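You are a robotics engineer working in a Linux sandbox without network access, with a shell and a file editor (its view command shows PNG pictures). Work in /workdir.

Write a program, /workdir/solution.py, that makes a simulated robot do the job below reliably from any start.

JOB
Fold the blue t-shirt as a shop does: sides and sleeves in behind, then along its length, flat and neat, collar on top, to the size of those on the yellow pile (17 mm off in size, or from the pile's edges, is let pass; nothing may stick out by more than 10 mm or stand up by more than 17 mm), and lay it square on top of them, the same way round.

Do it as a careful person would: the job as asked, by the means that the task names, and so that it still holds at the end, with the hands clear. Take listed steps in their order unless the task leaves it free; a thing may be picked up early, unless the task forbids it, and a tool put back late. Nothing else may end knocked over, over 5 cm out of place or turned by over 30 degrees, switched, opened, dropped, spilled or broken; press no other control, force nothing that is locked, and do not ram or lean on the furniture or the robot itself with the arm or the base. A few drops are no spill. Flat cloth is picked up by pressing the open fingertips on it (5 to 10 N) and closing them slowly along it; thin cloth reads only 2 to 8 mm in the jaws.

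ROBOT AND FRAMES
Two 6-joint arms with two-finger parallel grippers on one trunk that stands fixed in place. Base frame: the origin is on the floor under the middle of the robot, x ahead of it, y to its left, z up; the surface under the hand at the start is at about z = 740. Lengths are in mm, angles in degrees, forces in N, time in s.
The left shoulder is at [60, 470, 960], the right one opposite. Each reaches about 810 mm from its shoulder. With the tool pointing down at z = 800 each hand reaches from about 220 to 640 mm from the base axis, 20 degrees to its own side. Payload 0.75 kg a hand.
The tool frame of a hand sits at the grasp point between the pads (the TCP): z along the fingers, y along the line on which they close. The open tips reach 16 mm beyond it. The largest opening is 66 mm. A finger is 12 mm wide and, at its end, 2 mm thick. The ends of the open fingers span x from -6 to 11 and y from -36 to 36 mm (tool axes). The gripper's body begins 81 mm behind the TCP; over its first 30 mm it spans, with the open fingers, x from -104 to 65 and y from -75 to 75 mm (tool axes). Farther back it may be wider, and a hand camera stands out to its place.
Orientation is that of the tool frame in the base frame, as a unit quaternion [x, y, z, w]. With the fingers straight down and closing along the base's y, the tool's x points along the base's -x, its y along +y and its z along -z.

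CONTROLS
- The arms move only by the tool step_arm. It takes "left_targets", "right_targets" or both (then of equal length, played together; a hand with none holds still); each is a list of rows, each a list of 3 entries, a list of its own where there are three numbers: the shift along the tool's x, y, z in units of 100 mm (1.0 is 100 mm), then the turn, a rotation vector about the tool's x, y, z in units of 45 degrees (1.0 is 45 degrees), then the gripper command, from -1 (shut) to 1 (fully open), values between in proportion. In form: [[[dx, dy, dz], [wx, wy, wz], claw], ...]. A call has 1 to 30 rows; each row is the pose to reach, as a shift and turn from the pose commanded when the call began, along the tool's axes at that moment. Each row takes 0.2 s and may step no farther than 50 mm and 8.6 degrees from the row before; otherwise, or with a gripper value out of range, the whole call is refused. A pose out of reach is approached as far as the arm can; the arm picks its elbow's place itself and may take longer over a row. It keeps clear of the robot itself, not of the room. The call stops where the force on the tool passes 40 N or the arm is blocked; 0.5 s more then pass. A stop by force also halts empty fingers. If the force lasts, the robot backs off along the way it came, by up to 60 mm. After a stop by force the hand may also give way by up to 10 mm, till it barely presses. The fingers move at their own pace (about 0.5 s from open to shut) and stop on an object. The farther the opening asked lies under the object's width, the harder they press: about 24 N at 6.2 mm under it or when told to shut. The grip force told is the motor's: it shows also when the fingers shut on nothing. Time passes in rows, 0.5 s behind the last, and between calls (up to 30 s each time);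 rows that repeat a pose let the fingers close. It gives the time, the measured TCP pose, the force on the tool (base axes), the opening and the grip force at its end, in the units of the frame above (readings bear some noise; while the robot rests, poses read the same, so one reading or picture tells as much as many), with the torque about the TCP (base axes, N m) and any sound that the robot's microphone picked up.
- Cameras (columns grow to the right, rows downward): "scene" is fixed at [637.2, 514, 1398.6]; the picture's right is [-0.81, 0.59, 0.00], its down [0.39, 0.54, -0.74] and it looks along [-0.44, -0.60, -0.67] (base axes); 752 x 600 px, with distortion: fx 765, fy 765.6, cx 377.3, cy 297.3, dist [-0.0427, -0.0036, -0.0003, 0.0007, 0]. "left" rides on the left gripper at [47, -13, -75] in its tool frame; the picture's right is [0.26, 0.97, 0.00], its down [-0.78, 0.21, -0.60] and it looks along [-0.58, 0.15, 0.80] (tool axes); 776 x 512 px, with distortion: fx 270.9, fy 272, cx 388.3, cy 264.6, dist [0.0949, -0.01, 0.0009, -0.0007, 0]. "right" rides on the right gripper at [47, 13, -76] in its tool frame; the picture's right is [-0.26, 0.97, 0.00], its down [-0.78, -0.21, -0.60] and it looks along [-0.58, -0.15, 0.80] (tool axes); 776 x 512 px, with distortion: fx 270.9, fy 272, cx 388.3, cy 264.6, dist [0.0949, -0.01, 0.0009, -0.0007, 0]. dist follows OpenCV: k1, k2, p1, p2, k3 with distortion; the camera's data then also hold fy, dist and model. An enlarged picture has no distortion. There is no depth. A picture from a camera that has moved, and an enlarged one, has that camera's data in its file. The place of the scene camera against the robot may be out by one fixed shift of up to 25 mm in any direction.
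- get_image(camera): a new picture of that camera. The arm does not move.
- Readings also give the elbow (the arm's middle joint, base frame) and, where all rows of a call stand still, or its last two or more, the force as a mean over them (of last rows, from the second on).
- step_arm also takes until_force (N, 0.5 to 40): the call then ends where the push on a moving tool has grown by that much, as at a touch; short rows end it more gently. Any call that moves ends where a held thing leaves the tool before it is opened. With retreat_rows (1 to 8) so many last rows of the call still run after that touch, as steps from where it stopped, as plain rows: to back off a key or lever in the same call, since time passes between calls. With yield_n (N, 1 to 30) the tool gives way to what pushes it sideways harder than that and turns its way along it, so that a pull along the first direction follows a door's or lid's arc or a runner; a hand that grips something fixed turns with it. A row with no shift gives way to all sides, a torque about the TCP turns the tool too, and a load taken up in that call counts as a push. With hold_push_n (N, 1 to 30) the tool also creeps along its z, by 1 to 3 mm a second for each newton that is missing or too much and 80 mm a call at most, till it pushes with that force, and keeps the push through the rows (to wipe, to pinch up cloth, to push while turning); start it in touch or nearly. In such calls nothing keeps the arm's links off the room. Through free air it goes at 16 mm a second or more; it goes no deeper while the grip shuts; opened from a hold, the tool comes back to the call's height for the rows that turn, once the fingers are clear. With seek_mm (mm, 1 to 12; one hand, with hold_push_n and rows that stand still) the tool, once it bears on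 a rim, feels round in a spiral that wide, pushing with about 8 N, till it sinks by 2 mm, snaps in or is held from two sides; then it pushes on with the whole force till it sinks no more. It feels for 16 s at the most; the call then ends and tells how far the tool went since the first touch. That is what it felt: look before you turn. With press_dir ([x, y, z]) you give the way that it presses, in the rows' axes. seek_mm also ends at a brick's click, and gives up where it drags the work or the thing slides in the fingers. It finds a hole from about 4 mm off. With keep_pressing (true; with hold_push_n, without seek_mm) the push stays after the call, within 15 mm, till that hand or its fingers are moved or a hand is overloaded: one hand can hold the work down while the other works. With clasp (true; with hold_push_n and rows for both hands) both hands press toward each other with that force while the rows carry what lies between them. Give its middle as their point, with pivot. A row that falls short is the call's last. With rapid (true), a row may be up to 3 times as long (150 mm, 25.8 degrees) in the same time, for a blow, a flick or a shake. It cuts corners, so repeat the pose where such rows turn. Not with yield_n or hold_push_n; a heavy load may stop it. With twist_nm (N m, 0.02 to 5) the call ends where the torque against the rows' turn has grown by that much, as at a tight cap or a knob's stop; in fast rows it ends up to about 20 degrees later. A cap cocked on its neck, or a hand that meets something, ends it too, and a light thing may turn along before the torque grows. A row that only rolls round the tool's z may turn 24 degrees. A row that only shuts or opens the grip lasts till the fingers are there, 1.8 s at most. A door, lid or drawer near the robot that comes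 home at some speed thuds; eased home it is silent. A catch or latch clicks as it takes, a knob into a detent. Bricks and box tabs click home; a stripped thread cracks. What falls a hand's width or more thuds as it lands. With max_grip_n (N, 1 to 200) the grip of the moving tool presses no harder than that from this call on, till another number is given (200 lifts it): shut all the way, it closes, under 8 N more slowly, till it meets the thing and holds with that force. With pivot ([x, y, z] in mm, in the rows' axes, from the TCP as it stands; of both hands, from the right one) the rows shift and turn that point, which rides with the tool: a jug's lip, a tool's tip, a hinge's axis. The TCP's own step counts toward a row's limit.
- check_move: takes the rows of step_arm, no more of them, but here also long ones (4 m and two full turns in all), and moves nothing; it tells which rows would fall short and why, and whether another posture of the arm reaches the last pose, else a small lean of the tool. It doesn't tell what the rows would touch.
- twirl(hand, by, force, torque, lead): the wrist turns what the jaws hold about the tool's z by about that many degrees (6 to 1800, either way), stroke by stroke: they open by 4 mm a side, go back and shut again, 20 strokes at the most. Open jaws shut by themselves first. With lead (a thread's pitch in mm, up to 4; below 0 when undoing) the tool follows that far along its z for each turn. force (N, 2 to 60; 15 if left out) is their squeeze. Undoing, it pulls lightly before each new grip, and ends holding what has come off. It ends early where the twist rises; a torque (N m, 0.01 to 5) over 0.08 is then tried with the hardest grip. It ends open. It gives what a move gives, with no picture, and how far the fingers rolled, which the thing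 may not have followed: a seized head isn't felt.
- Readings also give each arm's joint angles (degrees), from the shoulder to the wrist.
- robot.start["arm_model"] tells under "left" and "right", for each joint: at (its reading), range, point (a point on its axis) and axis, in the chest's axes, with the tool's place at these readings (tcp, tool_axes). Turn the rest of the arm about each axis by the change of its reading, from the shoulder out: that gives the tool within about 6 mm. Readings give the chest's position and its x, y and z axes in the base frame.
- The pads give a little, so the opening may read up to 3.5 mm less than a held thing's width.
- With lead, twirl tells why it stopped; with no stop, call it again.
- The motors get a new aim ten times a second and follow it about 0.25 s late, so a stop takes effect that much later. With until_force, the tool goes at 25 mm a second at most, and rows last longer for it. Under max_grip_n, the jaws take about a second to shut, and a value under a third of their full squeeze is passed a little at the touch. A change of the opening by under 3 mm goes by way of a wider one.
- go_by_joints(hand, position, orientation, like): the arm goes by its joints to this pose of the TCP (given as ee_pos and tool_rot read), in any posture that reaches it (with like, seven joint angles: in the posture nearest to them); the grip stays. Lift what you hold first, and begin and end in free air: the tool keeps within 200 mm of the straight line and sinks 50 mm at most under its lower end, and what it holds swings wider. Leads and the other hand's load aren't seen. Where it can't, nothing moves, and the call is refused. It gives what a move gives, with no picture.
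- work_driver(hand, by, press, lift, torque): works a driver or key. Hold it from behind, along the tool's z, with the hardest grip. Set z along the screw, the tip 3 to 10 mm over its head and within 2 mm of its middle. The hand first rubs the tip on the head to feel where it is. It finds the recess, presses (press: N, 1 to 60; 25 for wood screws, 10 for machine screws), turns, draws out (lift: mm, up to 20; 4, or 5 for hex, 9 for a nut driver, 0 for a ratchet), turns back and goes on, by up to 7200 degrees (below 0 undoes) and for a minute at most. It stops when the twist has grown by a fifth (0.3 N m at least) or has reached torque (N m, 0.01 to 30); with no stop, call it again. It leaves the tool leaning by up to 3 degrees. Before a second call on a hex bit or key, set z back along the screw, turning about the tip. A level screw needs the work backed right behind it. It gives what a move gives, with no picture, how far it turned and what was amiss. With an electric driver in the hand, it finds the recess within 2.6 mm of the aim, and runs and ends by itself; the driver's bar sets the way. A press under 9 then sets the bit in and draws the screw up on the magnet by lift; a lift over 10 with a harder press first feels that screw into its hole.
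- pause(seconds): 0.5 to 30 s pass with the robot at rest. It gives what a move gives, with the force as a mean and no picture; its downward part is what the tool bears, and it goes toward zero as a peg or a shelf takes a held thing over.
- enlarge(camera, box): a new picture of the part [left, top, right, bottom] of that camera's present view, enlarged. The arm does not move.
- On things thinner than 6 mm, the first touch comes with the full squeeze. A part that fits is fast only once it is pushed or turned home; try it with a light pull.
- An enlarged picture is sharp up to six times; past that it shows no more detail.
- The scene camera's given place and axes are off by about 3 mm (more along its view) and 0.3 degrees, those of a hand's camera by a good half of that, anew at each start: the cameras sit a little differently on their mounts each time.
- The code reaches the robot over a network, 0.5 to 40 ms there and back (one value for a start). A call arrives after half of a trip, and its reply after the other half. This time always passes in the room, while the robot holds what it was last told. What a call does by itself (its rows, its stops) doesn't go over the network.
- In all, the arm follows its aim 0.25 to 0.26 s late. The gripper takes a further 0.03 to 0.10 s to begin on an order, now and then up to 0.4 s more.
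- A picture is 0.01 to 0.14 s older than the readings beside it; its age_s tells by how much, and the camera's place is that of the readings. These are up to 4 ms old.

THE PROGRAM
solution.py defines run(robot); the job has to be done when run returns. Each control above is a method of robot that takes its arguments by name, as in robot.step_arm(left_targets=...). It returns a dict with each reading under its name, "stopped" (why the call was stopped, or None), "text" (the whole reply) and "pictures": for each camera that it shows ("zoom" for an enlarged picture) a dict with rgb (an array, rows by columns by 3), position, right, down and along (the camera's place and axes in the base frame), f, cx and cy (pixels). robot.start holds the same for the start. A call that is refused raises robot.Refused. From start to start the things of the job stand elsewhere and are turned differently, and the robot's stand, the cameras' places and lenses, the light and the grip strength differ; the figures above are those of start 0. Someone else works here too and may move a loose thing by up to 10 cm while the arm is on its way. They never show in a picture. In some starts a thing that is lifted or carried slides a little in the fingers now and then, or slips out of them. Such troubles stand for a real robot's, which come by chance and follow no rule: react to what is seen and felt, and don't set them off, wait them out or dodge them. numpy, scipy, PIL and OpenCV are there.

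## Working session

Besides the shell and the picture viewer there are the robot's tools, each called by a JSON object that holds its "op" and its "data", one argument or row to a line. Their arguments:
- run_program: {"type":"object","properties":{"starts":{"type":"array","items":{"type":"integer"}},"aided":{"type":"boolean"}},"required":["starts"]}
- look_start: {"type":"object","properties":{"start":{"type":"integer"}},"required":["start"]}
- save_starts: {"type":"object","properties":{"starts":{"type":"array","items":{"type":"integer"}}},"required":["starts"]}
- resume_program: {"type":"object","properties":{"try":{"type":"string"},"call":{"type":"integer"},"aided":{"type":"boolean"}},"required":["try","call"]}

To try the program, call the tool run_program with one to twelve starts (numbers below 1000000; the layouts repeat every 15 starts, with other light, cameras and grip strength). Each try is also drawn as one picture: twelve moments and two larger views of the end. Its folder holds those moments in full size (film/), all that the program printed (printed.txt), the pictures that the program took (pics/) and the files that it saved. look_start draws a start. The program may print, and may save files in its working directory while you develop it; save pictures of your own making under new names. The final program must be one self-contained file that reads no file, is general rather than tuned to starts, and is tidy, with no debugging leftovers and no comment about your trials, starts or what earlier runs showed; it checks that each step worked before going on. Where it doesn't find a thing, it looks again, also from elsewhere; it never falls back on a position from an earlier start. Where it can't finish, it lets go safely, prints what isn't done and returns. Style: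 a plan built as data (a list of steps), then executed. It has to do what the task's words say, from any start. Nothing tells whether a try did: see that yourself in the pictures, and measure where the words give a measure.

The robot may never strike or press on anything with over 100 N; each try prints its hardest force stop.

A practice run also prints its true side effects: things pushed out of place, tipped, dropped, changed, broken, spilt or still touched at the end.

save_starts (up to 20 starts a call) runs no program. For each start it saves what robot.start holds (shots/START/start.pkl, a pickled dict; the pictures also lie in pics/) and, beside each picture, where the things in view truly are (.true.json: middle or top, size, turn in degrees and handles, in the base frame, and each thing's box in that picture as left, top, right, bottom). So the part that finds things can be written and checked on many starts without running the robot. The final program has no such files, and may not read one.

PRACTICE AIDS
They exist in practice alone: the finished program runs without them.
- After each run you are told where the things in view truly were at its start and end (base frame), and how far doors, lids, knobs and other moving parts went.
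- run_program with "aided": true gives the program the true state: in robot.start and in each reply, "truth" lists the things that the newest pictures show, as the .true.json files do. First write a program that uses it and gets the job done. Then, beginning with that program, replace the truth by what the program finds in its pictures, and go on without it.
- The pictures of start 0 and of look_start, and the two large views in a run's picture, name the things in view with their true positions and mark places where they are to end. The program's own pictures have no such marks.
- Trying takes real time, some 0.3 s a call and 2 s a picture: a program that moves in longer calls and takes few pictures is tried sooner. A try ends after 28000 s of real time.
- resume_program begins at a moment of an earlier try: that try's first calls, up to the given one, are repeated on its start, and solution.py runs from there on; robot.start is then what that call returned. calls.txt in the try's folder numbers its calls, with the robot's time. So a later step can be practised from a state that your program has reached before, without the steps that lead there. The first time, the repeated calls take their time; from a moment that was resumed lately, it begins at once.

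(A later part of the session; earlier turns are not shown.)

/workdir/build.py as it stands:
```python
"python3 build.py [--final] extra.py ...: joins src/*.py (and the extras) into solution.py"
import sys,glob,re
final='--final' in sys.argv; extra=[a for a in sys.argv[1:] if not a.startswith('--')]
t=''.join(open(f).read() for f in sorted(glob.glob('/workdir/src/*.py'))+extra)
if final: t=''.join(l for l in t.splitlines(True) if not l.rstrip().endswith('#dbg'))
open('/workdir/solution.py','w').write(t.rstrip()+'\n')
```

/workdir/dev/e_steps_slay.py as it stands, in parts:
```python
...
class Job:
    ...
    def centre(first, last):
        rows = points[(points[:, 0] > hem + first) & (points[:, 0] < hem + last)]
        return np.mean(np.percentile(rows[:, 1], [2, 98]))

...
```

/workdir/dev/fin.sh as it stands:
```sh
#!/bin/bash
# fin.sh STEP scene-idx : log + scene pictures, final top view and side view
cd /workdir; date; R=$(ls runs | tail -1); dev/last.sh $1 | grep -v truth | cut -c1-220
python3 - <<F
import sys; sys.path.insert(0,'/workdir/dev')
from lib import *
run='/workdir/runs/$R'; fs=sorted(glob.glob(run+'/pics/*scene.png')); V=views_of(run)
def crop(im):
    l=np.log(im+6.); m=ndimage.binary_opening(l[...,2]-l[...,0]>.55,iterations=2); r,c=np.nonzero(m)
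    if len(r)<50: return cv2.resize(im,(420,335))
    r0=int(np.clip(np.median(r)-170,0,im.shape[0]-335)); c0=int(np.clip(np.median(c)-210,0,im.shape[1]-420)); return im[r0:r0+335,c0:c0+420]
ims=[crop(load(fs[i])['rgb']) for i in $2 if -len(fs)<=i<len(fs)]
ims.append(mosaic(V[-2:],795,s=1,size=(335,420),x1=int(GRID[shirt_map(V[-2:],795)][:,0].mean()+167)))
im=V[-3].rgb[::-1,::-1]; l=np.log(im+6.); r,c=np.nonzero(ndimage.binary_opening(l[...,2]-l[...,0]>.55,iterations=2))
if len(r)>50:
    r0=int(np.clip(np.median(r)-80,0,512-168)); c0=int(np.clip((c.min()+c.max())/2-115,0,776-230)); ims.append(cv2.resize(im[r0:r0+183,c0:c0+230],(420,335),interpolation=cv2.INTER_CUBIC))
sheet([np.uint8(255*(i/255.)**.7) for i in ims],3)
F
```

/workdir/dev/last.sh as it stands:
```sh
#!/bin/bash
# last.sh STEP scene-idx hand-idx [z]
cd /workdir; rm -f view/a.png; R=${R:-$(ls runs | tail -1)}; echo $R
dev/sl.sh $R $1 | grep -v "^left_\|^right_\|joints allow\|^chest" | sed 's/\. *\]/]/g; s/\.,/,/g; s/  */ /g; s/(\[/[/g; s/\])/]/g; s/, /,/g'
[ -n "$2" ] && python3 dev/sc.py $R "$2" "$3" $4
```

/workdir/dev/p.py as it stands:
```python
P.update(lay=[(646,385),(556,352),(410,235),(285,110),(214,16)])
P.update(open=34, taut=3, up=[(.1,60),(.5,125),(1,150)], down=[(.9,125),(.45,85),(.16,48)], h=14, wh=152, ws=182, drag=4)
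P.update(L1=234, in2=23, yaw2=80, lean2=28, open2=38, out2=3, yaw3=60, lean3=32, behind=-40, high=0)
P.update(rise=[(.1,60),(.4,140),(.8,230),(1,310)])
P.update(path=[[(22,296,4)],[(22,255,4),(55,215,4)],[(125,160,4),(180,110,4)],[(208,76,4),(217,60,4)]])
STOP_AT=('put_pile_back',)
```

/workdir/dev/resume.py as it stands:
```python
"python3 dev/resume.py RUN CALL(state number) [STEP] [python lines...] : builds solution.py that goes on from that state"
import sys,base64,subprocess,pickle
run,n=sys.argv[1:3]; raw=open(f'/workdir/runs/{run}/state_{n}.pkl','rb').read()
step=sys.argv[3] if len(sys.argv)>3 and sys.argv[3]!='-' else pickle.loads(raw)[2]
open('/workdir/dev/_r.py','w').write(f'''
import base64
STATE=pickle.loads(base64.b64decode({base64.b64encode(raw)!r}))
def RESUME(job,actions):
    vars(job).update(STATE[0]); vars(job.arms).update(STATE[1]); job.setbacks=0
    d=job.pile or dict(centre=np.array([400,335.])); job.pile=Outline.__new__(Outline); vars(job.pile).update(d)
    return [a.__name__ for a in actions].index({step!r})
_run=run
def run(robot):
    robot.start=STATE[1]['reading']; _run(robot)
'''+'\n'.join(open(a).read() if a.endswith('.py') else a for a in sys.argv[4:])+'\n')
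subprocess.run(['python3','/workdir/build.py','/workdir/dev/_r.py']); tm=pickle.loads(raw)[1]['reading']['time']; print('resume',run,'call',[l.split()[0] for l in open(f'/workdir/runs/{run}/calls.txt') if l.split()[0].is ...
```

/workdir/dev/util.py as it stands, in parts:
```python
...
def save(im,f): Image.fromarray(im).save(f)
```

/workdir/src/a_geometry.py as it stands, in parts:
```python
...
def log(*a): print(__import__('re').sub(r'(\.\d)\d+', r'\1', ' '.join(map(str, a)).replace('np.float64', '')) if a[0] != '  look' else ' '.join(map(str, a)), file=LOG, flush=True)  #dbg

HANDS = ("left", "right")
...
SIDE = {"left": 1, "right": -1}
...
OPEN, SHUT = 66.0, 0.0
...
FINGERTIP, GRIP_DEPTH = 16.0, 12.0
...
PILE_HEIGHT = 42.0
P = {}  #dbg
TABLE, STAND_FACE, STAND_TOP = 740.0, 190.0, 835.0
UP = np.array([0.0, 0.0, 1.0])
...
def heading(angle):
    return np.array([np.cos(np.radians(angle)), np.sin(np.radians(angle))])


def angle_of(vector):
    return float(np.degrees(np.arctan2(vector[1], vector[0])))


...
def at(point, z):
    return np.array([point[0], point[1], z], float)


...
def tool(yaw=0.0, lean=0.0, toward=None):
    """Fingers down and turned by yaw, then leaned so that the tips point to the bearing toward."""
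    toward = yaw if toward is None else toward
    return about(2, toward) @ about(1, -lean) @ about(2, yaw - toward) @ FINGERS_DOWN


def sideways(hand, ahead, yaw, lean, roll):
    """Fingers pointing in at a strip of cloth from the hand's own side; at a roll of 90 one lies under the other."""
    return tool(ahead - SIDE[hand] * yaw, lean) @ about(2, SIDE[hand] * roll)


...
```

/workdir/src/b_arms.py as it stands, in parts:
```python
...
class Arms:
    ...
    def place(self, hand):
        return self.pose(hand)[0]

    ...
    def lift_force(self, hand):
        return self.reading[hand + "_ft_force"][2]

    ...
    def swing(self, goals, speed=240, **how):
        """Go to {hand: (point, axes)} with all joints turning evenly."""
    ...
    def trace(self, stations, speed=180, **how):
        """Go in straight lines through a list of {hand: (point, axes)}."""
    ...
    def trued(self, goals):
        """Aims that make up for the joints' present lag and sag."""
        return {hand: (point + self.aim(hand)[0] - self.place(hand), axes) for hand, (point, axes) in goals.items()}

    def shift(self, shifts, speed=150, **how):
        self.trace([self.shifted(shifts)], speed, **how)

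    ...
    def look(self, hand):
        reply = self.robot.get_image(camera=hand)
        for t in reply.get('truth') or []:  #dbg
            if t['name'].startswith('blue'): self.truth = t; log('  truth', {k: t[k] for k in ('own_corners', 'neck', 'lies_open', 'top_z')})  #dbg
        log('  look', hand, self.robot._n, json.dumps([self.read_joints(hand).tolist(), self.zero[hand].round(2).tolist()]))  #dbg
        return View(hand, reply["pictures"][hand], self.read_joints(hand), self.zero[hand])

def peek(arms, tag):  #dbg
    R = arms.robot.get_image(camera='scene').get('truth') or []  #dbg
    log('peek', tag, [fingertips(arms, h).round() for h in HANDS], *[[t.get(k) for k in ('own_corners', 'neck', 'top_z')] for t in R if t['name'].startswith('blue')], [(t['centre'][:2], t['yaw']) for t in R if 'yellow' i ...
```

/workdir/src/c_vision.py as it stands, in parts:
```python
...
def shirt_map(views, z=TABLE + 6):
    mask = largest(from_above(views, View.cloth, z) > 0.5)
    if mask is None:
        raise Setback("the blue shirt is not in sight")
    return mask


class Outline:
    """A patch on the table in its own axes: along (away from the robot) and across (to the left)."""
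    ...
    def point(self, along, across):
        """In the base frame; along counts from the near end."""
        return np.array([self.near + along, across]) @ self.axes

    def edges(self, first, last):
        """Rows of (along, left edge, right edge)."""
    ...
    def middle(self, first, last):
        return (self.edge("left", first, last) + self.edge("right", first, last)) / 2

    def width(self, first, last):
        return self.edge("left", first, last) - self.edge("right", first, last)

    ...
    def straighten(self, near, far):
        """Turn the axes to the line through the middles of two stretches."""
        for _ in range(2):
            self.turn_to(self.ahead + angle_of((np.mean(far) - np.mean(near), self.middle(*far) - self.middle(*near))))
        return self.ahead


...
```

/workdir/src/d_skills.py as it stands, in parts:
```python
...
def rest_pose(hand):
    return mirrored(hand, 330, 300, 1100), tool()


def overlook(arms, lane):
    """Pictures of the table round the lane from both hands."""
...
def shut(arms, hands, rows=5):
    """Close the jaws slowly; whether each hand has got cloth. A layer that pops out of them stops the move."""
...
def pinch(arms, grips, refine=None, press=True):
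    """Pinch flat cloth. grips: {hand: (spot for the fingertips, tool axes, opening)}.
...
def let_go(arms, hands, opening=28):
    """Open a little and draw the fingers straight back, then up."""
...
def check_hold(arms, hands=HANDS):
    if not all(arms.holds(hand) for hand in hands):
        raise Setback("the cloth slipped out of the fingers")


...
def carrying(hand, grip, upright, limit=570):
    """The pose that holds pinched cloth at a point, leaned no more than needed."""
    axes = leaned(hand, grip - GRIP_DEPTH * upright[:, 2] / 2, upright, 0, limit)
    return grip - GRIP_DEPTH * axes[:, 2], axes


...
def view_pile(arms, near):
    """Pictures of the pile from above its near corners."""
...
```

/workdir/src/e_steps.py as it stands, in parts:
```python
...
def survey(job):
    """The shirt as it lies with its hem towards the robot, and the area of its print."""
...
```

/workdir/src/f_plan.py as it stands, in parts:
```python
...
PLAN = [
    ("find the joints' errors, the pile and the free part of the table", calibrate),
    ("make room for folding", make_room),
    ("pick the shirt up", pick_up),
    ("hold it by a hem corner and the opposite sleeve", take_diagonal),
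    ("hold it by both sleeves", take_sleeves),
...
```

View /workdir/view/a.png

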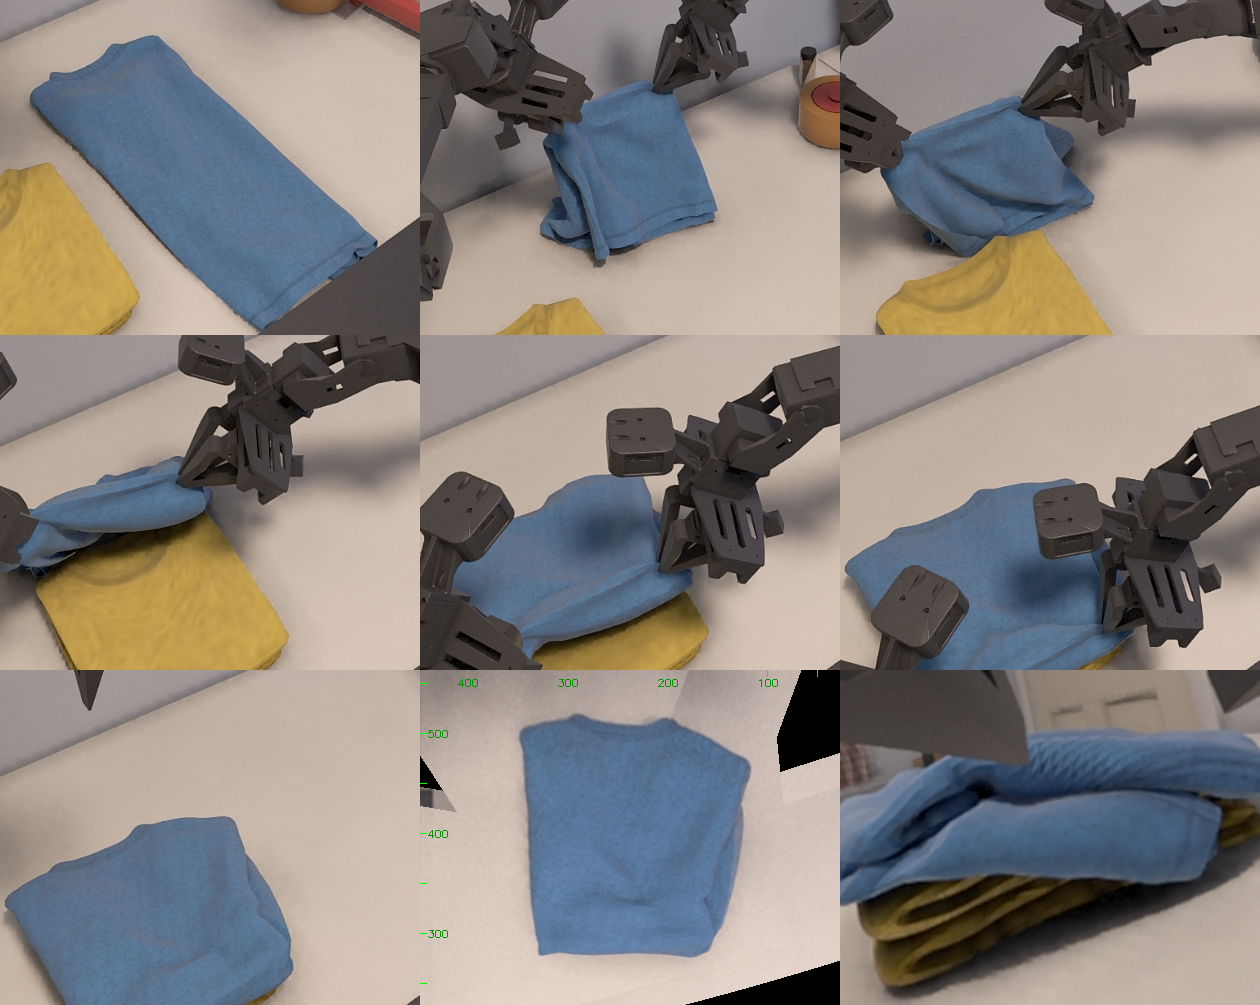

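```bash
cd /workdir && cat > dev/v2.py <<'E'
def scoop(arms, edges, axes, depth, opening):
    hands = list(edges)
    def pose(hand, inward, z):
        lower = FINGERTIP * axes[hand][:, 2] - np.sign(axes[hand][2, 1]) * (opening / 2 + 2) * axes[hand][:, 1]
        return at(edges[hand] + inward * heading(angle_of(axes[hand][:, 2])), z) - lower, axes[hand]
    arms.swing({hand: pose(hand, -20, TABLE + 110) for hand in hands}, jaws=opening)
    arms.trace([{hand: pose(hand, -16, TABLE + 26) for hand in hands}], 120)
    arms.trace([arms.trued({hand: pose(hand, -14, TABLE + 5) for hand in hands})], 60)
    for _ in range(7):
        loose = [hand for hand in hands if arms.lift_force(hand) < 8]
        if not loose: break
        arms.shift({hand: -3 * UP for hand in loose})
    log('touch', [arms.place(h) - pose(h, 0, TABLE)[0] for h in hands])
    arms.shift({hand: at((depth + 14) * heading(angle_of(axes[hand][:, 2])), 3) for hand in hands}, 40)
    log('scoop', [(arms.place(h) - pose(h, 0, TABLE)[0], arms.lift_force(h)) for h in hands]); peek(arms, 'scooped')
    shut(arms, hands); log('width', [arms.reading[h + '_width'] for h in hands])

def side_look(arms, centre, z=810):
    arms.swing({'right': (np.array([centre[0] - 40, centre[1] - 235, z]), tool(72, 58))}, jaws=OPEN); arms.look('right'); arms.swing({'right': rest_pose('right')})

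def fold_length(job):
    arms = job.arms
    strip, _ = survey(job)
    strip.straighten((40, 80), (300, 360))
    grip = strip.size[0] - P['L1']
    line, half = strip.middle(grip - 20, grip + 20), strip.width(grip - 20, grip + 20) / 2 - P['in2']
    pinch(arms, {hand: (at(strip.point(grip, line + SIDE[hand] * half), TABLE), sideways(hand, strip.ahead, P['yaw2'], P['lean2'], 0), P['open2']) for hand in HANDS})
    log('widths', [arms.reading[h + '_width'] for h in HANDS])
    check_hold(arms)
    def station(on, height):
        return {hand: carrying(hand, at(strip.point(grip + on, line + SIDE[hand] * (half + P['out2'])), TABLE + height), sideways(hand, strip.ahead, P['yaw3'], P['lean3'], 0)) for hand in HANDS}
    for k, part in enumerate(P['roll']):
        arms.trace([arms.trued(station(*s)) if k else station(*s) for s in part], P.get('v', 110)); peek(arms, 'roll%d' % k)
    check_hold(arms)
    let_go(arms, HANDS, 40)

def see_packet(job):
    arms = job.arms
    packet = Outline(shirt_map(overlook(arms, job.line), TABLE + 18), 0)
    packet.straighten((30, 70), (140, 180))
    log('packet', packet.centre, packet.ahead, packet.size, 'widths', [round(packet.width(a, a + 10)) for a in range(20, 200, 40)], 'middles', [round(packet.middle(a, a + 10)) for a in range(20, 200, 40)]); peek(arms, 'packet')
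    job.packet = packet
    return packet

def show_packet(job):
    packet = see_packet(job)
    side_look(job.arms, packet.centre)
    view_pile(job.arms, packet.centre)

def show_done(job):
    arms, pile = job.arms, job.pile
    arms.swing({'right': rest_pose('right')})
    side_look(arms, pile.centre, 850)
    done = Outline(shirt_map(view_pile(arms, pile.centre), TABLE + PILE_HEIGHT + 14), pile.ahead)
    log('done', done.centre - pile.centre, done.size, 'widths', [round(done.width(a, a + 10)) for a in range(15, 210, 45)]); peek(arms, 'done')

P.update(L1=243, yaw3=76, lean3=32, roll=[[(30,60),(85,125),(150,165)],[(150,168)],[(100,160),(40,130)],[(-10,85),(-50,40)],[(-72,18)]])
PLAN[:] = [('x', f) for f in (fold_length, show_packet)]
_dump = pickle.dump
pickle.dump = lambda s, f: _dump(({k: v for k, v in s[0].items() if k != 'packet'}, s[1], s[2]), f)
E
python3 dev/resume.py 090_start7 64 fold_length dev/p.py dev/v2.py
```

```text
resume 090_start7 call ['164', '165', '166'] fold_length
```

{"op": "resume_program", "data": {
  "try": "090_start7",
  "call": 166,
  "aided": true
}}

```text
start 7: the program ran to its end; ended at 341 s after 43 calls; force stops 0; side effects: tee pile was pushed out of place; picture: runs/092_start7/film.png
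truly, at the start (base frame, mm): blue t-shirt middle [423.0, 50.0, 768.0], its own corners (two of the hem, then the upper outer ends) [[493.0, 16.0, 742.0], [396.0, 16.0, 741.0], [459.0, 129.0, 741.0], [460.0, 83.0, 777.0]], the middle of its top edge [447.0, 87.0, 769.0], 22% lying open; folded yellow t-shirt middle [399.0, 338.0, 771.0], turned -90.0 degrees; folded yellow t-shirt middle [409.0, 341.0, 750.0], turned -93.0 degrees; red tape gun middle [539.0, -306.0, 769.0], turned 10.0 degrees
truly, at the end (base frame, mm): blue t-shirt middle [420.0, 21.0, 755.0], its own corners (two of the hem, then the upper outer ends) [[469.0, -38.0, 743.0], [455.0, 116.0, 745.0], [487.0, 99.0, 741.0], [467.0, -1.0, 741.0]], the middle of its top edge [551.0, 26.0, 742.0], 34% lying open; brown carton left wall middle [345.0, -455.0, 749.0], turned to 2.0 degrees (shut 90.0, open 0.0); brown carton left bottom flap middle [255.0, -455.0, 749.0], turned to 0.0 degrees (shut 90.0, open 0.0); brown carton left top flap middle [435.0, -455.0, 749.0], turned to 0.0 degrees (shut 90.0, open 0.0); red tape gun middle [539.0, -306.0, 769.0], turned 10.0 degrees; brown carton middle [345.0, -490.0, 742.0], turned -90.0 degrees; folded yellow t-shirt middle [400.0, 246.0, 771.0], turned -90.0 degrees; brown carton front bottom flap middle [251.0, -490.0, 742.0], turned to 0.0 degrees (shut 90.0, open 0.0); brown carton front top flap middle [439.0, -490.0, 742.0], turned to 0.0 degrees (shut 90.0, open 0.0); folded yellow t-shirt middle [409.0, 247.0, 750.0], turned -93.0 degrees
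truly, parts that move: brown carton left wall turns from 90 (shut) to 0 (open) degrees: 2 at the start, 2 to 2 on the way, 2 at the end; brown carton left bottom flap turns from 90 (shut) to 0 (open) degrees: 0 at the start, 0 to 0 on the way, 0 at the end; brown carton left top flap turns from 90 (shut) to 0 (open) degrees: 0 at the start, 0 to 0 on the way, 0 at the end; brown carton front bottom flap turns from 90 (shut) to 0 (open) degrees: 0 at the start, 0 to 0 on the way, 0 at the end; brown carton front top flap turns from 90 (shut) to 0 (open) degrees: 0 at the start, 0 to 0 on the way, 0 at the end; light switch rocker turns from -7 (shut) to 7 (open) degrees: 7 at the start, 7 to 7 on the way, 7 at the end
```

```bash
cd /workdir && dev/fin.sh fold_length "[1,2,3,4,5,6]"
```

```text
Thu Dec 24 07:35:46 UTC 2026
092_start7
===== fold_length call 1 t 286.3
peek flat [[ 294,159,1155],[ 297,-177,1157]] [[[206,-4,742],[219,54,748],[550,107,741],[528,-3,741]],[626,41,742],769] [[400,246],-90)]
flat 199 [434. 192] collar 32 0 left [86,92,98,102,104,108,115,120] right [-70,-70,-68,-68,-66,-62,-65,-66]
pinch miss {left: [-0.2,-0.4,4],right: [-0.5,-0.6,9.9]}
widths [3.1,3.2]
peek roll0 [[529,87,888],[537,-37,889]] [[[449,-17,742],[458,103,747],[545,107,741],[518,-3,741]],[627,44,743],904] [[400,246],-90)]
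peek roll1 [[534,89,902],[543,-37,903]] [[[478,-27,742],[490,112,746],[545,106,741],[514,2,741]],[631,46,743],918] [[400,246],-90)]
peek roll2 [[431,84,864],[438,-46,864]] [[[477,-28,741],[488,113,743],[541,104,741],[506,1,741]],[616,33,742],879] [[400,246],-90)]
peek roll3 [[337,76,791],[346,-46,790]] [[[477,-40,745],[466,116,744],[500,99,741],[479,-1,741]],[565,23,742],806] [[400,246],-90)]
peek roll4 [[318,78,755],[326,-51,758]] [[[465,-40,747],[455,116,744],[487,99,741],[464,-2,741]],[545,23,742],779] [[400,246],-90)]
===== show_packet call 25 t 318.2
STOP None ["right hand out of reach,approached as far as the arm can: row 3 (row 3: the arm cant take that pose from this posture; short by 27 mm and 5 degrees)"]
packet [423.4 25.7] -1 [254. 227.2] widths [174,196,212,222,192] middles [19,22,29,35,20]
peek packet [[ 294,160,1154],[ 296,-178,1154]] [[[469,-38,743],[455,116,745],[487,99,741],[467,-1,741]],[551,26,742],781] [[400,246],-90)]
===== end call 44
```

View /workdir/view/a.png

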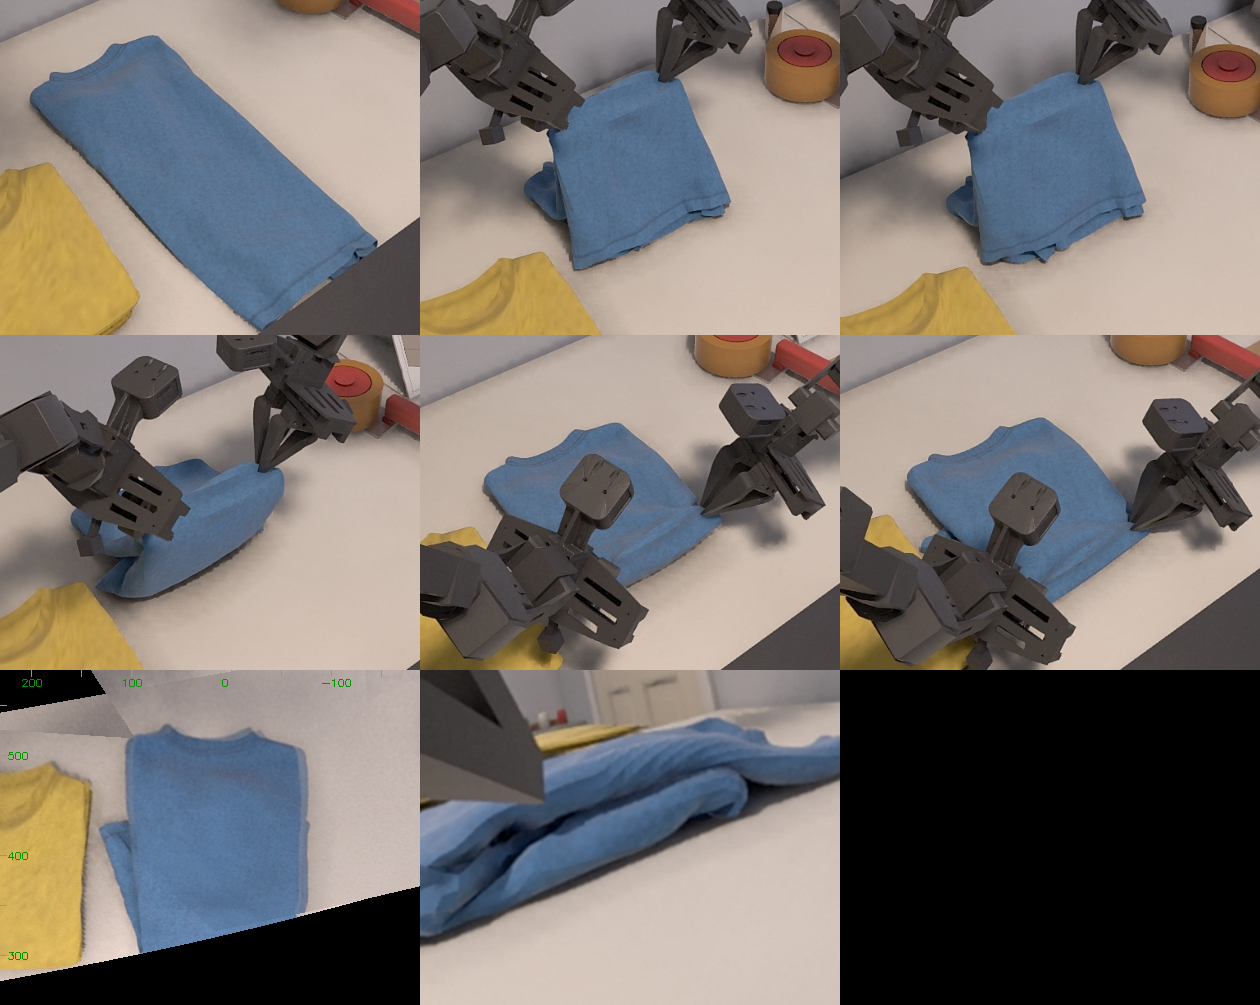

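```bash
cd /workdir && ls old old/src_0600 && sed -n '/^def lay_flat/,$p' old/src_0600/e_steps.py && cat old/src_0600/f_plan.py | head -24; ls old/src_0600/*p.py 2>/dev/null; ls runs | tail -50 | tr '\n' ' '
```

```text
old:
src_0100
src_0230
src_0300
src_0450
src_0600
src_X2
src_Xfold
src_Y
src_Y2

old/src_0600:
a_geometry.py
b_arms.py
c_vision.py
d_skills.py
e_steps.py
f_plan.py

# ---------------------------------------------------------------- plan

PLAN = [
    ("find the joints' errors, the pile and the free part of the table", calibrate),
    ("make room for folding", make_room),
    ("pick the shirt up", pick_up),
    ("hold it by a hem corner and the opposite sleeve", take_diagonal),
    ("hold it by both sleeves", take_sleeves),
    ("spread the hem out", lay_by_sleeves),
    ("hold it by both hem corners", take_hem),
    ("lay it flat", lay_by_hem),
    ("see that its front lies down", check_face),
    ("fold the left side and sleeve in", fold_left_sleeve),
    ("fold the right side and sleeve in", fold_right_sleeve),
    ("fold both sides in down to the hem", fold_sides),
    ("fold it along its length", fold_length),
    ("bring the pile within reach of both hands", draw_pile_near),
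    ("lay the packet on the pile", lay_on_pile),
    ("slide the pile back to its place", put_pile_back),
]
MOST_STEPS = 90


054_start7 055_start7 056_start7 057_start7 058_start7 059_start7 060_start7 061_start7 062_start7 063_start7 064_start7 065_start7 066_start7 067_start7 068_start7 069_start7 070_start7 071_start7 072_start7 073_start7 074_start7 075_start7 076_start7 077_start7 078_start7 079_start7 080_start7 081_start15 081_start16 081_start17 081_start18 081_start19 081_start20 081_start21 081_start23 081_start25 081_start26 081_start27 081_start28 082_start7 083_start7 084_start7 085_start7 086_start7 087_start7 088_start7 089_start7 090_start7 091_start7 092_start7 
```

```bash
cd /workdir && sed -n '/^def lay_by_hem/,$p' old/src_0600/e_steps.py | grep -v "#dbg"; for r in 076 077 078 079 080; do echo == $r; grep -h "^=====\|^done\|^packet\|^peek done" runs/${r}_start7/log.txt | cut -c1-200; done
```

```text
def lay_by_hem(job):
    """Draw the shirt flat, front down, with its collar at the table's near edge."""
    arms = job.arms

    def station(x, height):
        return abreast(x, job.line(x), TABLE + 32 + height, job.span + 10, 60 if x < 500 else 45, ahead=job.skew)

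    arms.trace([station(440, 250), station(300, 470), station(215, 470)], rest=4)
    arms.trace([station(x, height) for x, height in P['lay']], 140)
    check_hold(arms)
    let_go(arms, HANDS)
    job.ahead = job.skew


def survey(job, z=TABLE + 6):
    return Outline(shirt_map(overlook(job.arms, job.line(440)), z), job.ahead)


def check_face(job):
    arms, shirt = job.arms, survey(job)
    job.ahead = shirt.straighten((24, 48), (260, 380))
    neck = shirt.point(30, shirt.middle(24, 48))
    for hand in HANDS:
        point = at((max(neck[0], 270), neck[1] + SIDE[hand] * 20), 890)
        arms.swing({hand: (point, leaned(hand, point, tool(-20 * SIDE[hand])))})
        arms.look(hand)
        arms.swing({hand: rest_pose(hand)})


def fold_sleeve(job, hand):
    """Carry the cuff over an arc, as far as it takes to bring the fold to the packet's edge."""
    arms, side, shirt = job.arms, SIDE[hand], survey(job)
    if hand == "left":
        job.ahead = shirt.straighten((24, 48), (260, 380))
        line = shirt.middle(260, 380)
    else:
        line = shirt.edge("left", 60, 160) - PACKET[1] / 2
    grip = shirt.edge(hand, 117, 133) - 5 * side
    start, end = shirt.point(125, grip), shirt.point(125 + P['dx'], 2 * (line + side * P['fold'][hand]) - grip)
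    axes = pinch_axes(hand, at(start, TABLE), job.ahead + 90)
    pinch(arms, {hand: (at(start, TABLE), axes, 34)})
    check_hold(arms, [hand])
    arms.trace([{hand: carrying(hand, at(start + part * (end - start), TABLE + height), axes)}
                for part, height in ((0.06, 50), (0.3, 95), (0.6, 95), (0.88, 62), (1, 30))], 110)
    check_hold(arms, [hand])
    let_go(arms, [hand])


def fold_left_sleeve(job):
    return fold_sleeve(job, "left")


def fold_right_sleeve(job):
    return fold_sleeve(job, "right")


def fold_sides(job):
    """Bring both hem corners in over the back and draw the side seams taut."""
    arms, shirt = job.arms, survey(job, TABLE + 8)
    job.ahead = shirt.straighten((40, 80), (160, 200))
    hem = shirt.points[shirt.local[:, 0] > shirt.near + shirt.size[0] - 100]
    grips = {}
    for hand in HANDS:
        tip = outermost(hem, heading(job.ahead + 65 * SIDE[hand]))
        outward = angle_of(tip - hem[np.linalg.norm(hem - tip, axis=1) < 50].mean(0))
        spot = at(tip - 12 * heading(outward), TABLE)
        grips[hand] = spot, pinch_axes(hand, spot, outward), 44
    collar, middle = shirt.point(0, shirt.middle(30, 110)), (grips["left"][0] + grips["right"][0])[:2] / 2
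    job.ahead = angle_of(middle - collar)
    axes = np.array([heading(job.ahead), heading(job.ahead + 90)])
    pinch(arms, grips)
    check_hold(arms)

    def station(along, across, height, yaw, lean, roll):
        return {hand: held(at(collar + np.array([along, SIDE[hand] * across]) @ axes, TABLE + height),
                           sideways(hand, 0, yaw, lean, roll)) for hand in HANDS}

    arms.trace([station(*stop) for stop in P['tube'][:-1]], 100)
    arms.trace([arms.trued(station(*P['tube'][-1]))], 60)
    check_hold(arms)
    let_go(arms, HANDS)


def fold_length(job):
    """Turn the shoulders over onto the hem, so that the collar ends on top and a little beyond it."""
    arms, strip = job.arms, survey(job, TABLE + 12)
    job.ahead = strip.straighten((40, 80), (240, 320))
    line, half = strip.middle(36, 60), strip.width(36, 60) / 2 - P['in0']
    pinch(arms, {hand: (at(strip.point(P['s0'], line + SIDE[hand] * half), TABLE),
                        sideways(hand, job.ahead, P['yaw0'], -12, 0), P['open0']) for hand in HANDS})
    check_hold(arms)

    def station(along, height):
        return {hand: carrying(hand, at(strip.point(along, line + SIDE[hand] * (half + P['out'])), TABLE + height),
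                               sideways(hand, job.ahead, P['yaw0'], -12, 0)) for hand in HANDS}

    arms.trace([station(*stop) for stop in P['arc'][:3]], 100)
    arms.trace([station(*stop) for stop in P['arc'][3:-1]], 100)
    arms.trace([arms.trued(station(*P['arc'][-1]))], 60)
    check_hold(arms)
    let_go(arms, HANDS, 36)


def find_pile(job):
    job.pile = pile_outline(view_pile(job.arms, job.pile.centre))
    return job.pile


def move_pile(job, shift):
    before = job.pile.centre
    push_pile(job.arms, before, job.pile.ahead, shift)
    job.pile_shift = job.pile_shift + find_pile(job).centre - before


def draw_pile_near(job):
    """Slide the pile to where the right hand, too, can lay the packet on it."""
    job.arms.swing({"right": rest_pose("right")})
    find_pile(job)
    for _ in range(2):
        pile = job.pile
        reach = pile.centre + np.array([100, -70]) @ pile.axes - SHOULDER["right"][:2]
        if length(reach) < 785:
            return
        move_pile(job, (0, np.sqrt(772 ** 2 - reach[0] ** 2) - reach[1]))


def lay_on_pile(job):
    """Take the packet by its fold, let it hang, and lay it down the other way up, collar first."""
    arms, pile = job.arms, job.pile
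    packet = Outline(shirt_map(overlook(arms, job.line(540)), TABLE + 18))
    grip = P['s2']
    line, half = packet.middle(24, 44), packet.width(24, 44) / 2 - P['in2']
    pinch(arms, {hand: (at(packet.point(grip, line + SIDE[hand] * half), TABLE + 6),
                        sideways(hand, packet.ahead, P['yaw2'], 22, P['tilt']), P['open2']) for hand in HANDS})
    check_hold(arms)
    spread = half + P['out2']

    def station(middle, ahead, z, leans):
        return {hand: held(at(middle + SIDE[hand] * spread * heading(ahead + 90), z), sideways(hand, ahead, 58, lean, 0))
                for hand, lean in zip(HANDS, leans)}

    arms.trace([station(packet.point(grip + back, line), packet.ahead, TABLE + height, (lean, lean))
                for back, height, lean in ((5, 60, 30), (30, 135, 38), (60, 205, 46), (60, 290, 54))], 100)
    goal = pile.centre - (PACKET[0] / 2 - P['back']) * pile.axes[0]

    def over(on, height):
        return station(goal + on * pile.axes[0], pile.ahead, TABLE + PILE_HEIGHT + height, (35 + height / 15, 46 + height / 5.5))

    arms.trace([over(*P['path'][0])], 120)
    check_hold(arms)
    arms.trace([over(*stop) for stop in P['path'][1:3]], 80)
    arms.trace([over(*stop) for stop in P['path'][3:-1]], 80)
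    last = over(*P['path'][-1])
    arms.trace([arms.trued(last)], 50)
    let_go(arms, HANDS, 50)
    arms.swing({"right": rest_pose("right")})


def put_pile_back(job):
    if length(job.pile_shift) > 12:
        push_pile(job.arms, job.pile.centre, job.pile.ahead, -job.pile_shift)
== 076
===== fold_sides call 1 t 241.9
===== fold_length call 19 t 274.6
== 077
===== fold_length call 1 t 274.6
===== draw_pile_near call 22 t 321.9
===== lay_on_pile call 38 t 347.4
packet [575.5 -36.4] -5.5 [220.8 191.4] widths [185.6, 185.0, 181.4, 175.8, 171.3] middles [19.4, 21.6, 23.3, 24.3, 14.2]
done [6. 3.] [208. 230.]
peek done [array([ 332.,  265., 1116.]), array([ 331., -297., 1079.])] [[[504.0, 240.0, 798.0], [495.0, 289.0, 792.0], [452.0, 301.0, 791.0], [404.0, 185.0, 791.0]], [496.0, 220.0, 805.0], 822.0] [([4
===== put_pile_back call 71 t 391.8
== 078
===== fold_sides call 1 t 241.9
===== fold_length call 19 t 270.4
===== draw_pile_near call 40 t 297.9
===== lay_on_pile call 56 t 323.5
packet [350.3 -26.5] -1.5 [209.9 188.2] widths [170.1, 179.9, 182.2, 182.1, 180.0] middles [-9.6, -15.5, -15.6, -16.4, -18.3]
== 079
===== lay_on_pile call 1 t 323.5
packet [349.4 -25.8] -2.0 [209.3 188.3] widths [170.1, 180.0, 182.3, 184.1, 180.3] middles [-7.3, -12.8, -12.5, -14.0, -14.5]
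done [-28.9  -5.8] [203.9 206.5]
peek done [array([ 325.,  270., 1116.]), array([ 331., -302., 1076.])] [[[444.0, 156.0, 792.0], [468.0, 299.0, 788.0], [413.0, 274.0, 790.0], [362.0, 184.0, 788.0]], [461.0, 213.0, 794.0], 832.0] [([4
===== put_pile_back call 34 t 369.7
== 080
===== lay_on_pile call 1 t 347.4
packet [574.8 -35.6] -5.2 [219.9 190.4] widths [185.4, 186.3, 182.3, 178.1, 173.2] middles [16.8, 17.7, 19.6, 21.0, 9.7]
done [-2. -4.] [212. 212.]
peek done [array([ 327.,  267., 1118.]), array([ 330., -301., 1077.])] [[[469.0, 236.0, 794.0], [476.0, 271.0, 789.0], [435.0, 273.0, 799.0], [388.0, 187.0, 792.0]], [488.0, 208.0, 784.0], 820.0] [([4
===== put_pile_back call 38 t 400.3
```

```bash
cd /workdir && grep -v "^  t=\|^  look" runs/077_start7/log.txt | cut -c1-230 | head -40; ls runs/077_start7 runs/080_start7 runs/080_start7/pics; head -5 runs/080_start7/calls.txt; cat old/src_0600/../../dev/p_0600.py 2>/dev/null; ls dev; grep -n "P.update" runs/077_start7/*.py runs/080_start7/*.py runs/076_start7/*.py 2>/dev/null | cut -c1-400
```

```text
===== fold_length call 1 t 274.6
  truth {'own_corners': [[638.0, -52.0, 773.0], [664.0, -20.0, 752.0], [333.0, 29.0, 759.0], [364.0, -47.0, 761.0]], 'neck': [263.0, -5.0, 742.0], 'lies_open': 0.4, 'top_z': 776.0}
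  truth {'own_corners': [[638.0, -52.0, 773.0], [664.0, -20.0, 752.0], [333.0, 29.0, 759.0], [364.0, -47.0, 761.0]], 'neck': [263.0, -5.0, 742.0], 'lies_open': 0.4, 'top_z': 776.0}
  truth {'own_corners': [[638.0, -52.0, 773.0], [664.0, -20.0, 752.0], [333.0, 29.0, 759.0], [364.0, -47.0, 761.0]], 'neck': [263.0, -5.0, 742.0], 'lies_open': 0.4, 'top_z': 776.0}
  truth {'own_corners': [[638.0, -52.0, 773.0], [664.0, -20.0, 752.0], [333.0, 29.0, 759.0], [364.0, -47.0, 761.0]], 'neck': [263.0, -5.0, 742.0], 'lies_open': 0.4, 'top_z': 776.0}
peek strip [array([ 296.,  134., 1152.]), array([ 297., -199., 1157.])] [[[638.0, -52.0, 773.0], [664.0, -20.0, 752.0], [333.0, 29.0, 759.0], [364.0, -47.0, 761.0]], [263.0, -5.0, 742.0], 776.0] []
strip 243.4 [433.4 190.2] -3.7 widths [175.6, 178.5, 182.7, 185.0, 184.4, 178.5, 168.3, 151.9] middles [5.1, 2.9, 1.5, 1.9, 1.4, 5.6, 8.8, 10.5]
pinch miss {'left': array([-0.5, -0. ,  1.5]), 'right': array([1.4, 0.7, 5.5])}
widths [8.5, 2.0]
peek pinched [array([281.,  58., 742.]), array([275., -84., 745.])] [[[633.0, -43.0, 773.0], [655.0, -18.0, 752.0], [318.0, 31.0, 760.0], [345.0, -47.0, 761.0]], [255.0, -6.0, 747.0], 777.0] [([399.0, 338.0], -90.0)]
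peek mid [array([393.,  55., 916.]), array([382., -98., 918.])] [[[627.0, -41.0, 772.0], [647.0, -17.0, 752.0], [444.0, 61.0, 821.0], [425.0, -71.0, 800.0]], [375.0, -13.0, 922.0], 936.0] [([399.0, 338.0], -90.0)]
peek laid [array([632.,  36., 768.]), array([ 625., -110.,  771.])] [[[645.0, -37.0, 766.0], [658.0, -17.0, 753.0], [612.0, 3.0, 747.0], [538.0, -82.0, 749.0]], [613.0, -30.0, 782.0], 789.0] [([399.0, 338.0], -90.0)]
===== draw_pile_near call 22 t 321.9
  truth {'own_corners': [[647.0, -38.0, 762.0], [658.0, -19.0, 753.0], [612.0, 3.0, 749.0], [537.0, -82.0, 749.0]], 'neck': [653.0, -47.0, 761.0], 'lies_open': 0.2, 'top_z': 789.0}
  truth {'own_corners': [[647.0, -38.0, 762.0], [658.0, -19.0, 753.0], [612.0, 3.0, 749.0], [537.0, -82.0, 749.0]], 'neck': [653.0, -47.0, 761.0], 'lies_open': 0.2, 'top_z': 789.0}
pile [396. 333.] 0.0 [218. 180.]
peek pile [array([ 335.,  378., 1118.]), array([ 331., -302., 1077.])] [[[647.0, -38.0, 762.0], [658.0, -19.0, 753.0], [612.0, 3.0, 749.0], [537.0, -82.0, 749.0]], [653.0, -47.0, 761.0], 789.0] [([399.0, 338.0], -90.0)]
pushed [393.2 322.  749.8] [396.  316.8]
  truth {'own_corners': [[647.0, -38.0, 762.0], [658.0, -19.0, 753.0], [612.0, 3.0, 749.0], [537.0, -82.0, 749.0]], 'neck': [653.0, -47.0, 761.0], 'lies_open': 0.2, 'top_z': 789.0}
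  truth {'own_corners': [[647.0, -38.0, 762.0], [658.0, -19.0, 753.0], [612.0, 3.0, 749.0], [537.0, -82.0, 749.0]], 'neck': [653.0, -47.0, 761.0], 'lies_open': 0.2, 'top_z': 789.0}
pile [397. 223.] 0.0 [216. 184.]
peek pile [array([ 327.,  375., 1117.]), array([ 330., -302., 1077.])] [[[647.0, -38.0, 762.0], [658.0, -19.0, 753.0], [612.0, 3.0, 749.0], [537.0, -82.0, 749.0]], [653.0, -47.0, 761.0], 789.0] [([401.0, 227.0], -91.0)]
===== lay_on_pile call 38 t 347.4
  truth {'own_corners': [[647.0, -38.0, 762.0], [658.0, -19.0, 753.0], [612.0, 3.0, 749.0], [537.0, -82.0, 749.0]], 'neck': [653.0, -47.0, 761.0], 'lies_open': 0.2, 'top_z': 789.0}
  truth {'own_corners': [[647.0, -38.0, 762.0], [658.0, -19.0, 753.0], [612.0, 3.0, 749.0], [537.0, -82.0, 749.0]], 'neck': [653.0, -47.0, 761.0], 'lies_open': 0.2, 'top_z': 789.0}
  truth {'own_corners': [[647.0, -38.0, 762.0], [658.0, -19.0, 753.0], [612.0, 3.0, 749.0], [537.0, -82.0, 749.0]], 'neck': [653.0, -47.0, 761.0], 'lies_open': 0.2, 'top_z': 789.0}
  truth {'own_corners': [[647.0, -38.0, 762.0], [658.0, -19.0, 753.0], [612.0, 3.0, 749.0], [537.0, -82.0, 749.0]], 'neck': [653.0, -47.0, 761.0], 'lies_open': 0.2, 'top_z': 789.0}
packet [575.5 -36.4] -5.5 [220.8 191.4] widths [185.6, 185.0, 181.4, 175.8, 171.3] middles [19.4, 21.6, 23.3, 24.3, 14.2]
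peek packet [array([ 296.,  138., 1159.]), array([ 297., -199., 1156.])] [[[647.0, -38.0, 762.0], [658.0, -19.0, 753.0], [612.0, 3.0, 749.0], [537.0, -82.0, 749.0]], [653.0, -47.0, 761.0], 789.0] [([401.0, 227.0], -91.0)]
pinch miss {'left': array([-0.7,  1.4, -3.1]), 'right': array([ 0.2, -0.5,  5.4])}
widths [7.5, 7.7]
peek pinched [array([488.,  40., 745.]), array([473., -96., 750.])] [[[633.0, -35.0, 763.0], [645.0, -17.0, 752.0], [597.0, 6.0, 750.0], [525.0, -83.0, 749.0]], [641.0, -46.0, 762.0], 789.0] [([401.0, 227.0], -91.0)]
peek hung [array([ 572.,   31., 1000.]), array([ 558., -105., 1006.])] [[[596.0, -28.0, 817.0], [603.0, 22.0, 829.0], [594.0, 34.0, 883.0], [569.0, -80.0, 929.0]], [613.0, -38.0, 850.0], 1022.0] [([401.0, 227.0], -91.0)]
peek over [array([ 509.,  289., 1008.]), array([ 508.,  151., 1011.])] [[[531.0, 236.0, 824.0], [532.0, 289.0, 831.0], [524.0, 300.0, 883.0], [514.0, 183.0, 937.0]], [536.0, 214.0, 853.0], 1034.0] [([401.0, 227.0], -91.0)]
peek touch [array([487., 293., 953.]), array([485., 152., 953.])] [[[524.0, 240.0, 788.0], [516.0, 288.0, 785.0], [500.0, 304.0, 827.0], [486.0, 183.0, 879.0]], [520.0, 218.0, 797.0], 979.0] [([401.0, 227.0], -91.0)]
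peek low [array([346., 295., 844.]), array([344., 150., 845.])] [[[505.0, 240.0, 799.0], [496.0, 287.0, 791.0], [455.0, 301.0, 791.0], [404.0, 186.0, 792.0]], [501.0, 221.0, 806.0], 870.0] [([401.0, 227.0], -91.0)]
miss {'left': array([ 1.9, -3. ,  6.3]), 'right': array([-3.1,  1.7,  0.8])}
peek laid [array([336., 297., 812.]), array([332., 149., 807.])] [[[504.0, 240.0, 798.0], [497.0, 288.0, 791.0], [454.0, 301.0, 791.0], [403.0, 186.0, 791.0]], [497.0, 221.0, 806.0], 839.0] [([401.0, 227.0], -91.0)]
  truth {'own_corners': [[504.0, 240.0, 798.0], [495.0, 289.0, 792.0], [452.0, 301.0, 791.0], [404.0, 185.0, 791.0]], 'neck': [496.0, 220.0, 805.0], 'lies_open': 0.2, 'top_z': 822.0}
  truth {'own_corners': [[504.0, 240.0, 798.0], [495.0, 289.0, 792.0], [452.0, 301.0, 791.0], [404.0, 185.0, 791.0]], 'neck': [496.0, 220.0, 805.0], 'lies_open': 0.2, 'top_z': 822.0}
runs/077_start7:
calls.txt
film
film.png
log.txt
pics
printed.txt
solution.py
state_1.pkl
state_22.pkl
state_38.pkl
state_71.pkl

runs/080_start7:
calls.txt
film
film.png
log.txt
pics
printed.txt
solution.py
state_1.pkl
state_38.pkl

runs/080_start7/pics:
233_scene.json
233_scene.png
235_left.json
235_left.png
236_right.json
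236_right.png
238_left.json
238_left.png
239_right.json
239_right.png
240_scene.json
240_scene.png
249_scene.json
249_scene.png
251_scene.json
251_scene.png
253_scene.json
253_scene.png
255_scene.json
255_scene.png
257_scene.json
257_scene.png
259_scene.json
259_scene.png
264_right.json
264_right.png
267_left.json
267_left.png
269_left.json
269_left.png
270_scene.json
270_scene.png
1 0.8 s go_by_joints
2 1.5 s go_by_joints
3 3.6 s step_arm
4 3.6 s get_image
5 3.7 s get_image
_r.py
base.py
bs.py
chk.py
e1.py
e2.py
e3.py
e_steps_slay.py
exp10.py
exp11.py
exp12.py
exp13.py
exp14.py
exp15.py
exp16.py
exp17.py
exp18.py
exp19.py
exp2.py
exp3.py
exp4.py
exp5.py
exp6.py
exp7.py
exp8.py
exp9.py
fin.sh
grabs.py
last.sh
lib.py
log.txt
manh.py
mock.py
mock2.py
mont.py
ms.py
names.py
ov.py
p.py
p2.py
q1.py
q2.py
r7.py
resume.py
s.py
sc.py
sl.sh
stubs.py
t1.py
t2.py
t3.py
t4.py
tips.py
tips2.py
u1.py
util.py
v1.py
v2.py
x1.py
x2.py
x3.py
runs/077_start7/solution.py:1129:P.update(lay=[(212,385),(300,350),(450,225),(580,95),(655,8)])
runs/077_start7/solution.py:1130:P.update(dx=-8, fold=dict(left=100, right=100))
runs/077_start7/solution.py:1132:P.update(across0=52, in0=16, out=2, short=90, s2=14, in2=22, tilt=25, out2=6, back=50)
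runs/077_start7/solution.py:1133:P.update(path=[(180,250),(180,225),(155,190),(85,140),(15,72),(0,28)])
runs/077_start7/solution.py:1135:P.update(s0=34, in0=16, yaw0=-75, open0=44, out=3, arc=[(40,60),(70,130),(150,190),(240,185),(320,135),(365,75),(385,34)])
runs/077_start7/solution.py:1136:P.update(yaw2=55, tilt=15)
runs/080_start7/solution.py:1129:P.update(lay=[(212,385),(300,350),(450,225),(580,95),(655,8)])
runs/080_start7/solution.py:1130:P.update(dx=-8, fold=dict(left=100, right=100))
runs/080_start7/solution.py:1132:P.update(s0=34, in0=16, yaw0=-75, open0=44, out=3, arc=[(40,60),(70,130),(150,190),(240,185),(320,135),(365,75),(385,34)])
runs/080_start7/solution.py:1133:P.update(s2=10, in2=24, tilt=20, yaw2=70, open2=46, out2=4, back=32)
runs/080_start7/solution.py:1134:P.update(path=[(180,250),(180,215),(155,180),(85,135),(15,72),(0,28)])
runs/076_start7/solution.py:1133:P.update(lay=[(212,385),(300,350),(450,225),(580,95),(655,8)])
runs/076_start7/solution.py:1134:P.update(dx=-8, fold=dict(left=100, right=100))
runs/076_start7/solution.py:1136:P.update(across0=52, in0=16, out=2, short=90, s2=14, in2=22, tilt=25, out2=6, back=50)
runs/076_start7/solution.py:1137:P.update(path=[(180,250),(180,225),(155,190),(85,140),(15,72),(0,28)])
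```

```bash
cd /workdir && ls runs/092_start7/pics | head -30; cat dev/r7.py; python3 - <<'E'
import glob
from PIL import Image
f=sorted(glob.glob('/workdir/runs/092_start7/pics/*scene.png'))[-1]
Image.open(f).save('/workdir/view/a.png')
E
```

```text
199_scene.json
199_scene.png
201_left.json
201_left.png
202_right.json
202_right.png
204_left.json
204_left.png
205_right.json
205_right.png
206_scene.json
206_scene.png
213_scene.json
213_scene.png
215_scene.json
215_scene.png
217_scene.json
217_scene.png
219_scene.json
219_scene.png
221_scene.json
221_scene.png
231_left.json
231_left.png
232_right.json
232_right.png
234_left.json
234_left.png
235_right.json
235_right.png
P['print']=-1
_R=RESUME
def RESUME(job,actions):
    i=_R(job,actions)
    job.near_edge,job.left_edge,job.right_bound,job.line=208,540,-270,0
    job.pile=Outline((np.abs(GRID[...,0]-402)<118)&(np.abs(GRID[...,1]-338)<100))
    return i
```

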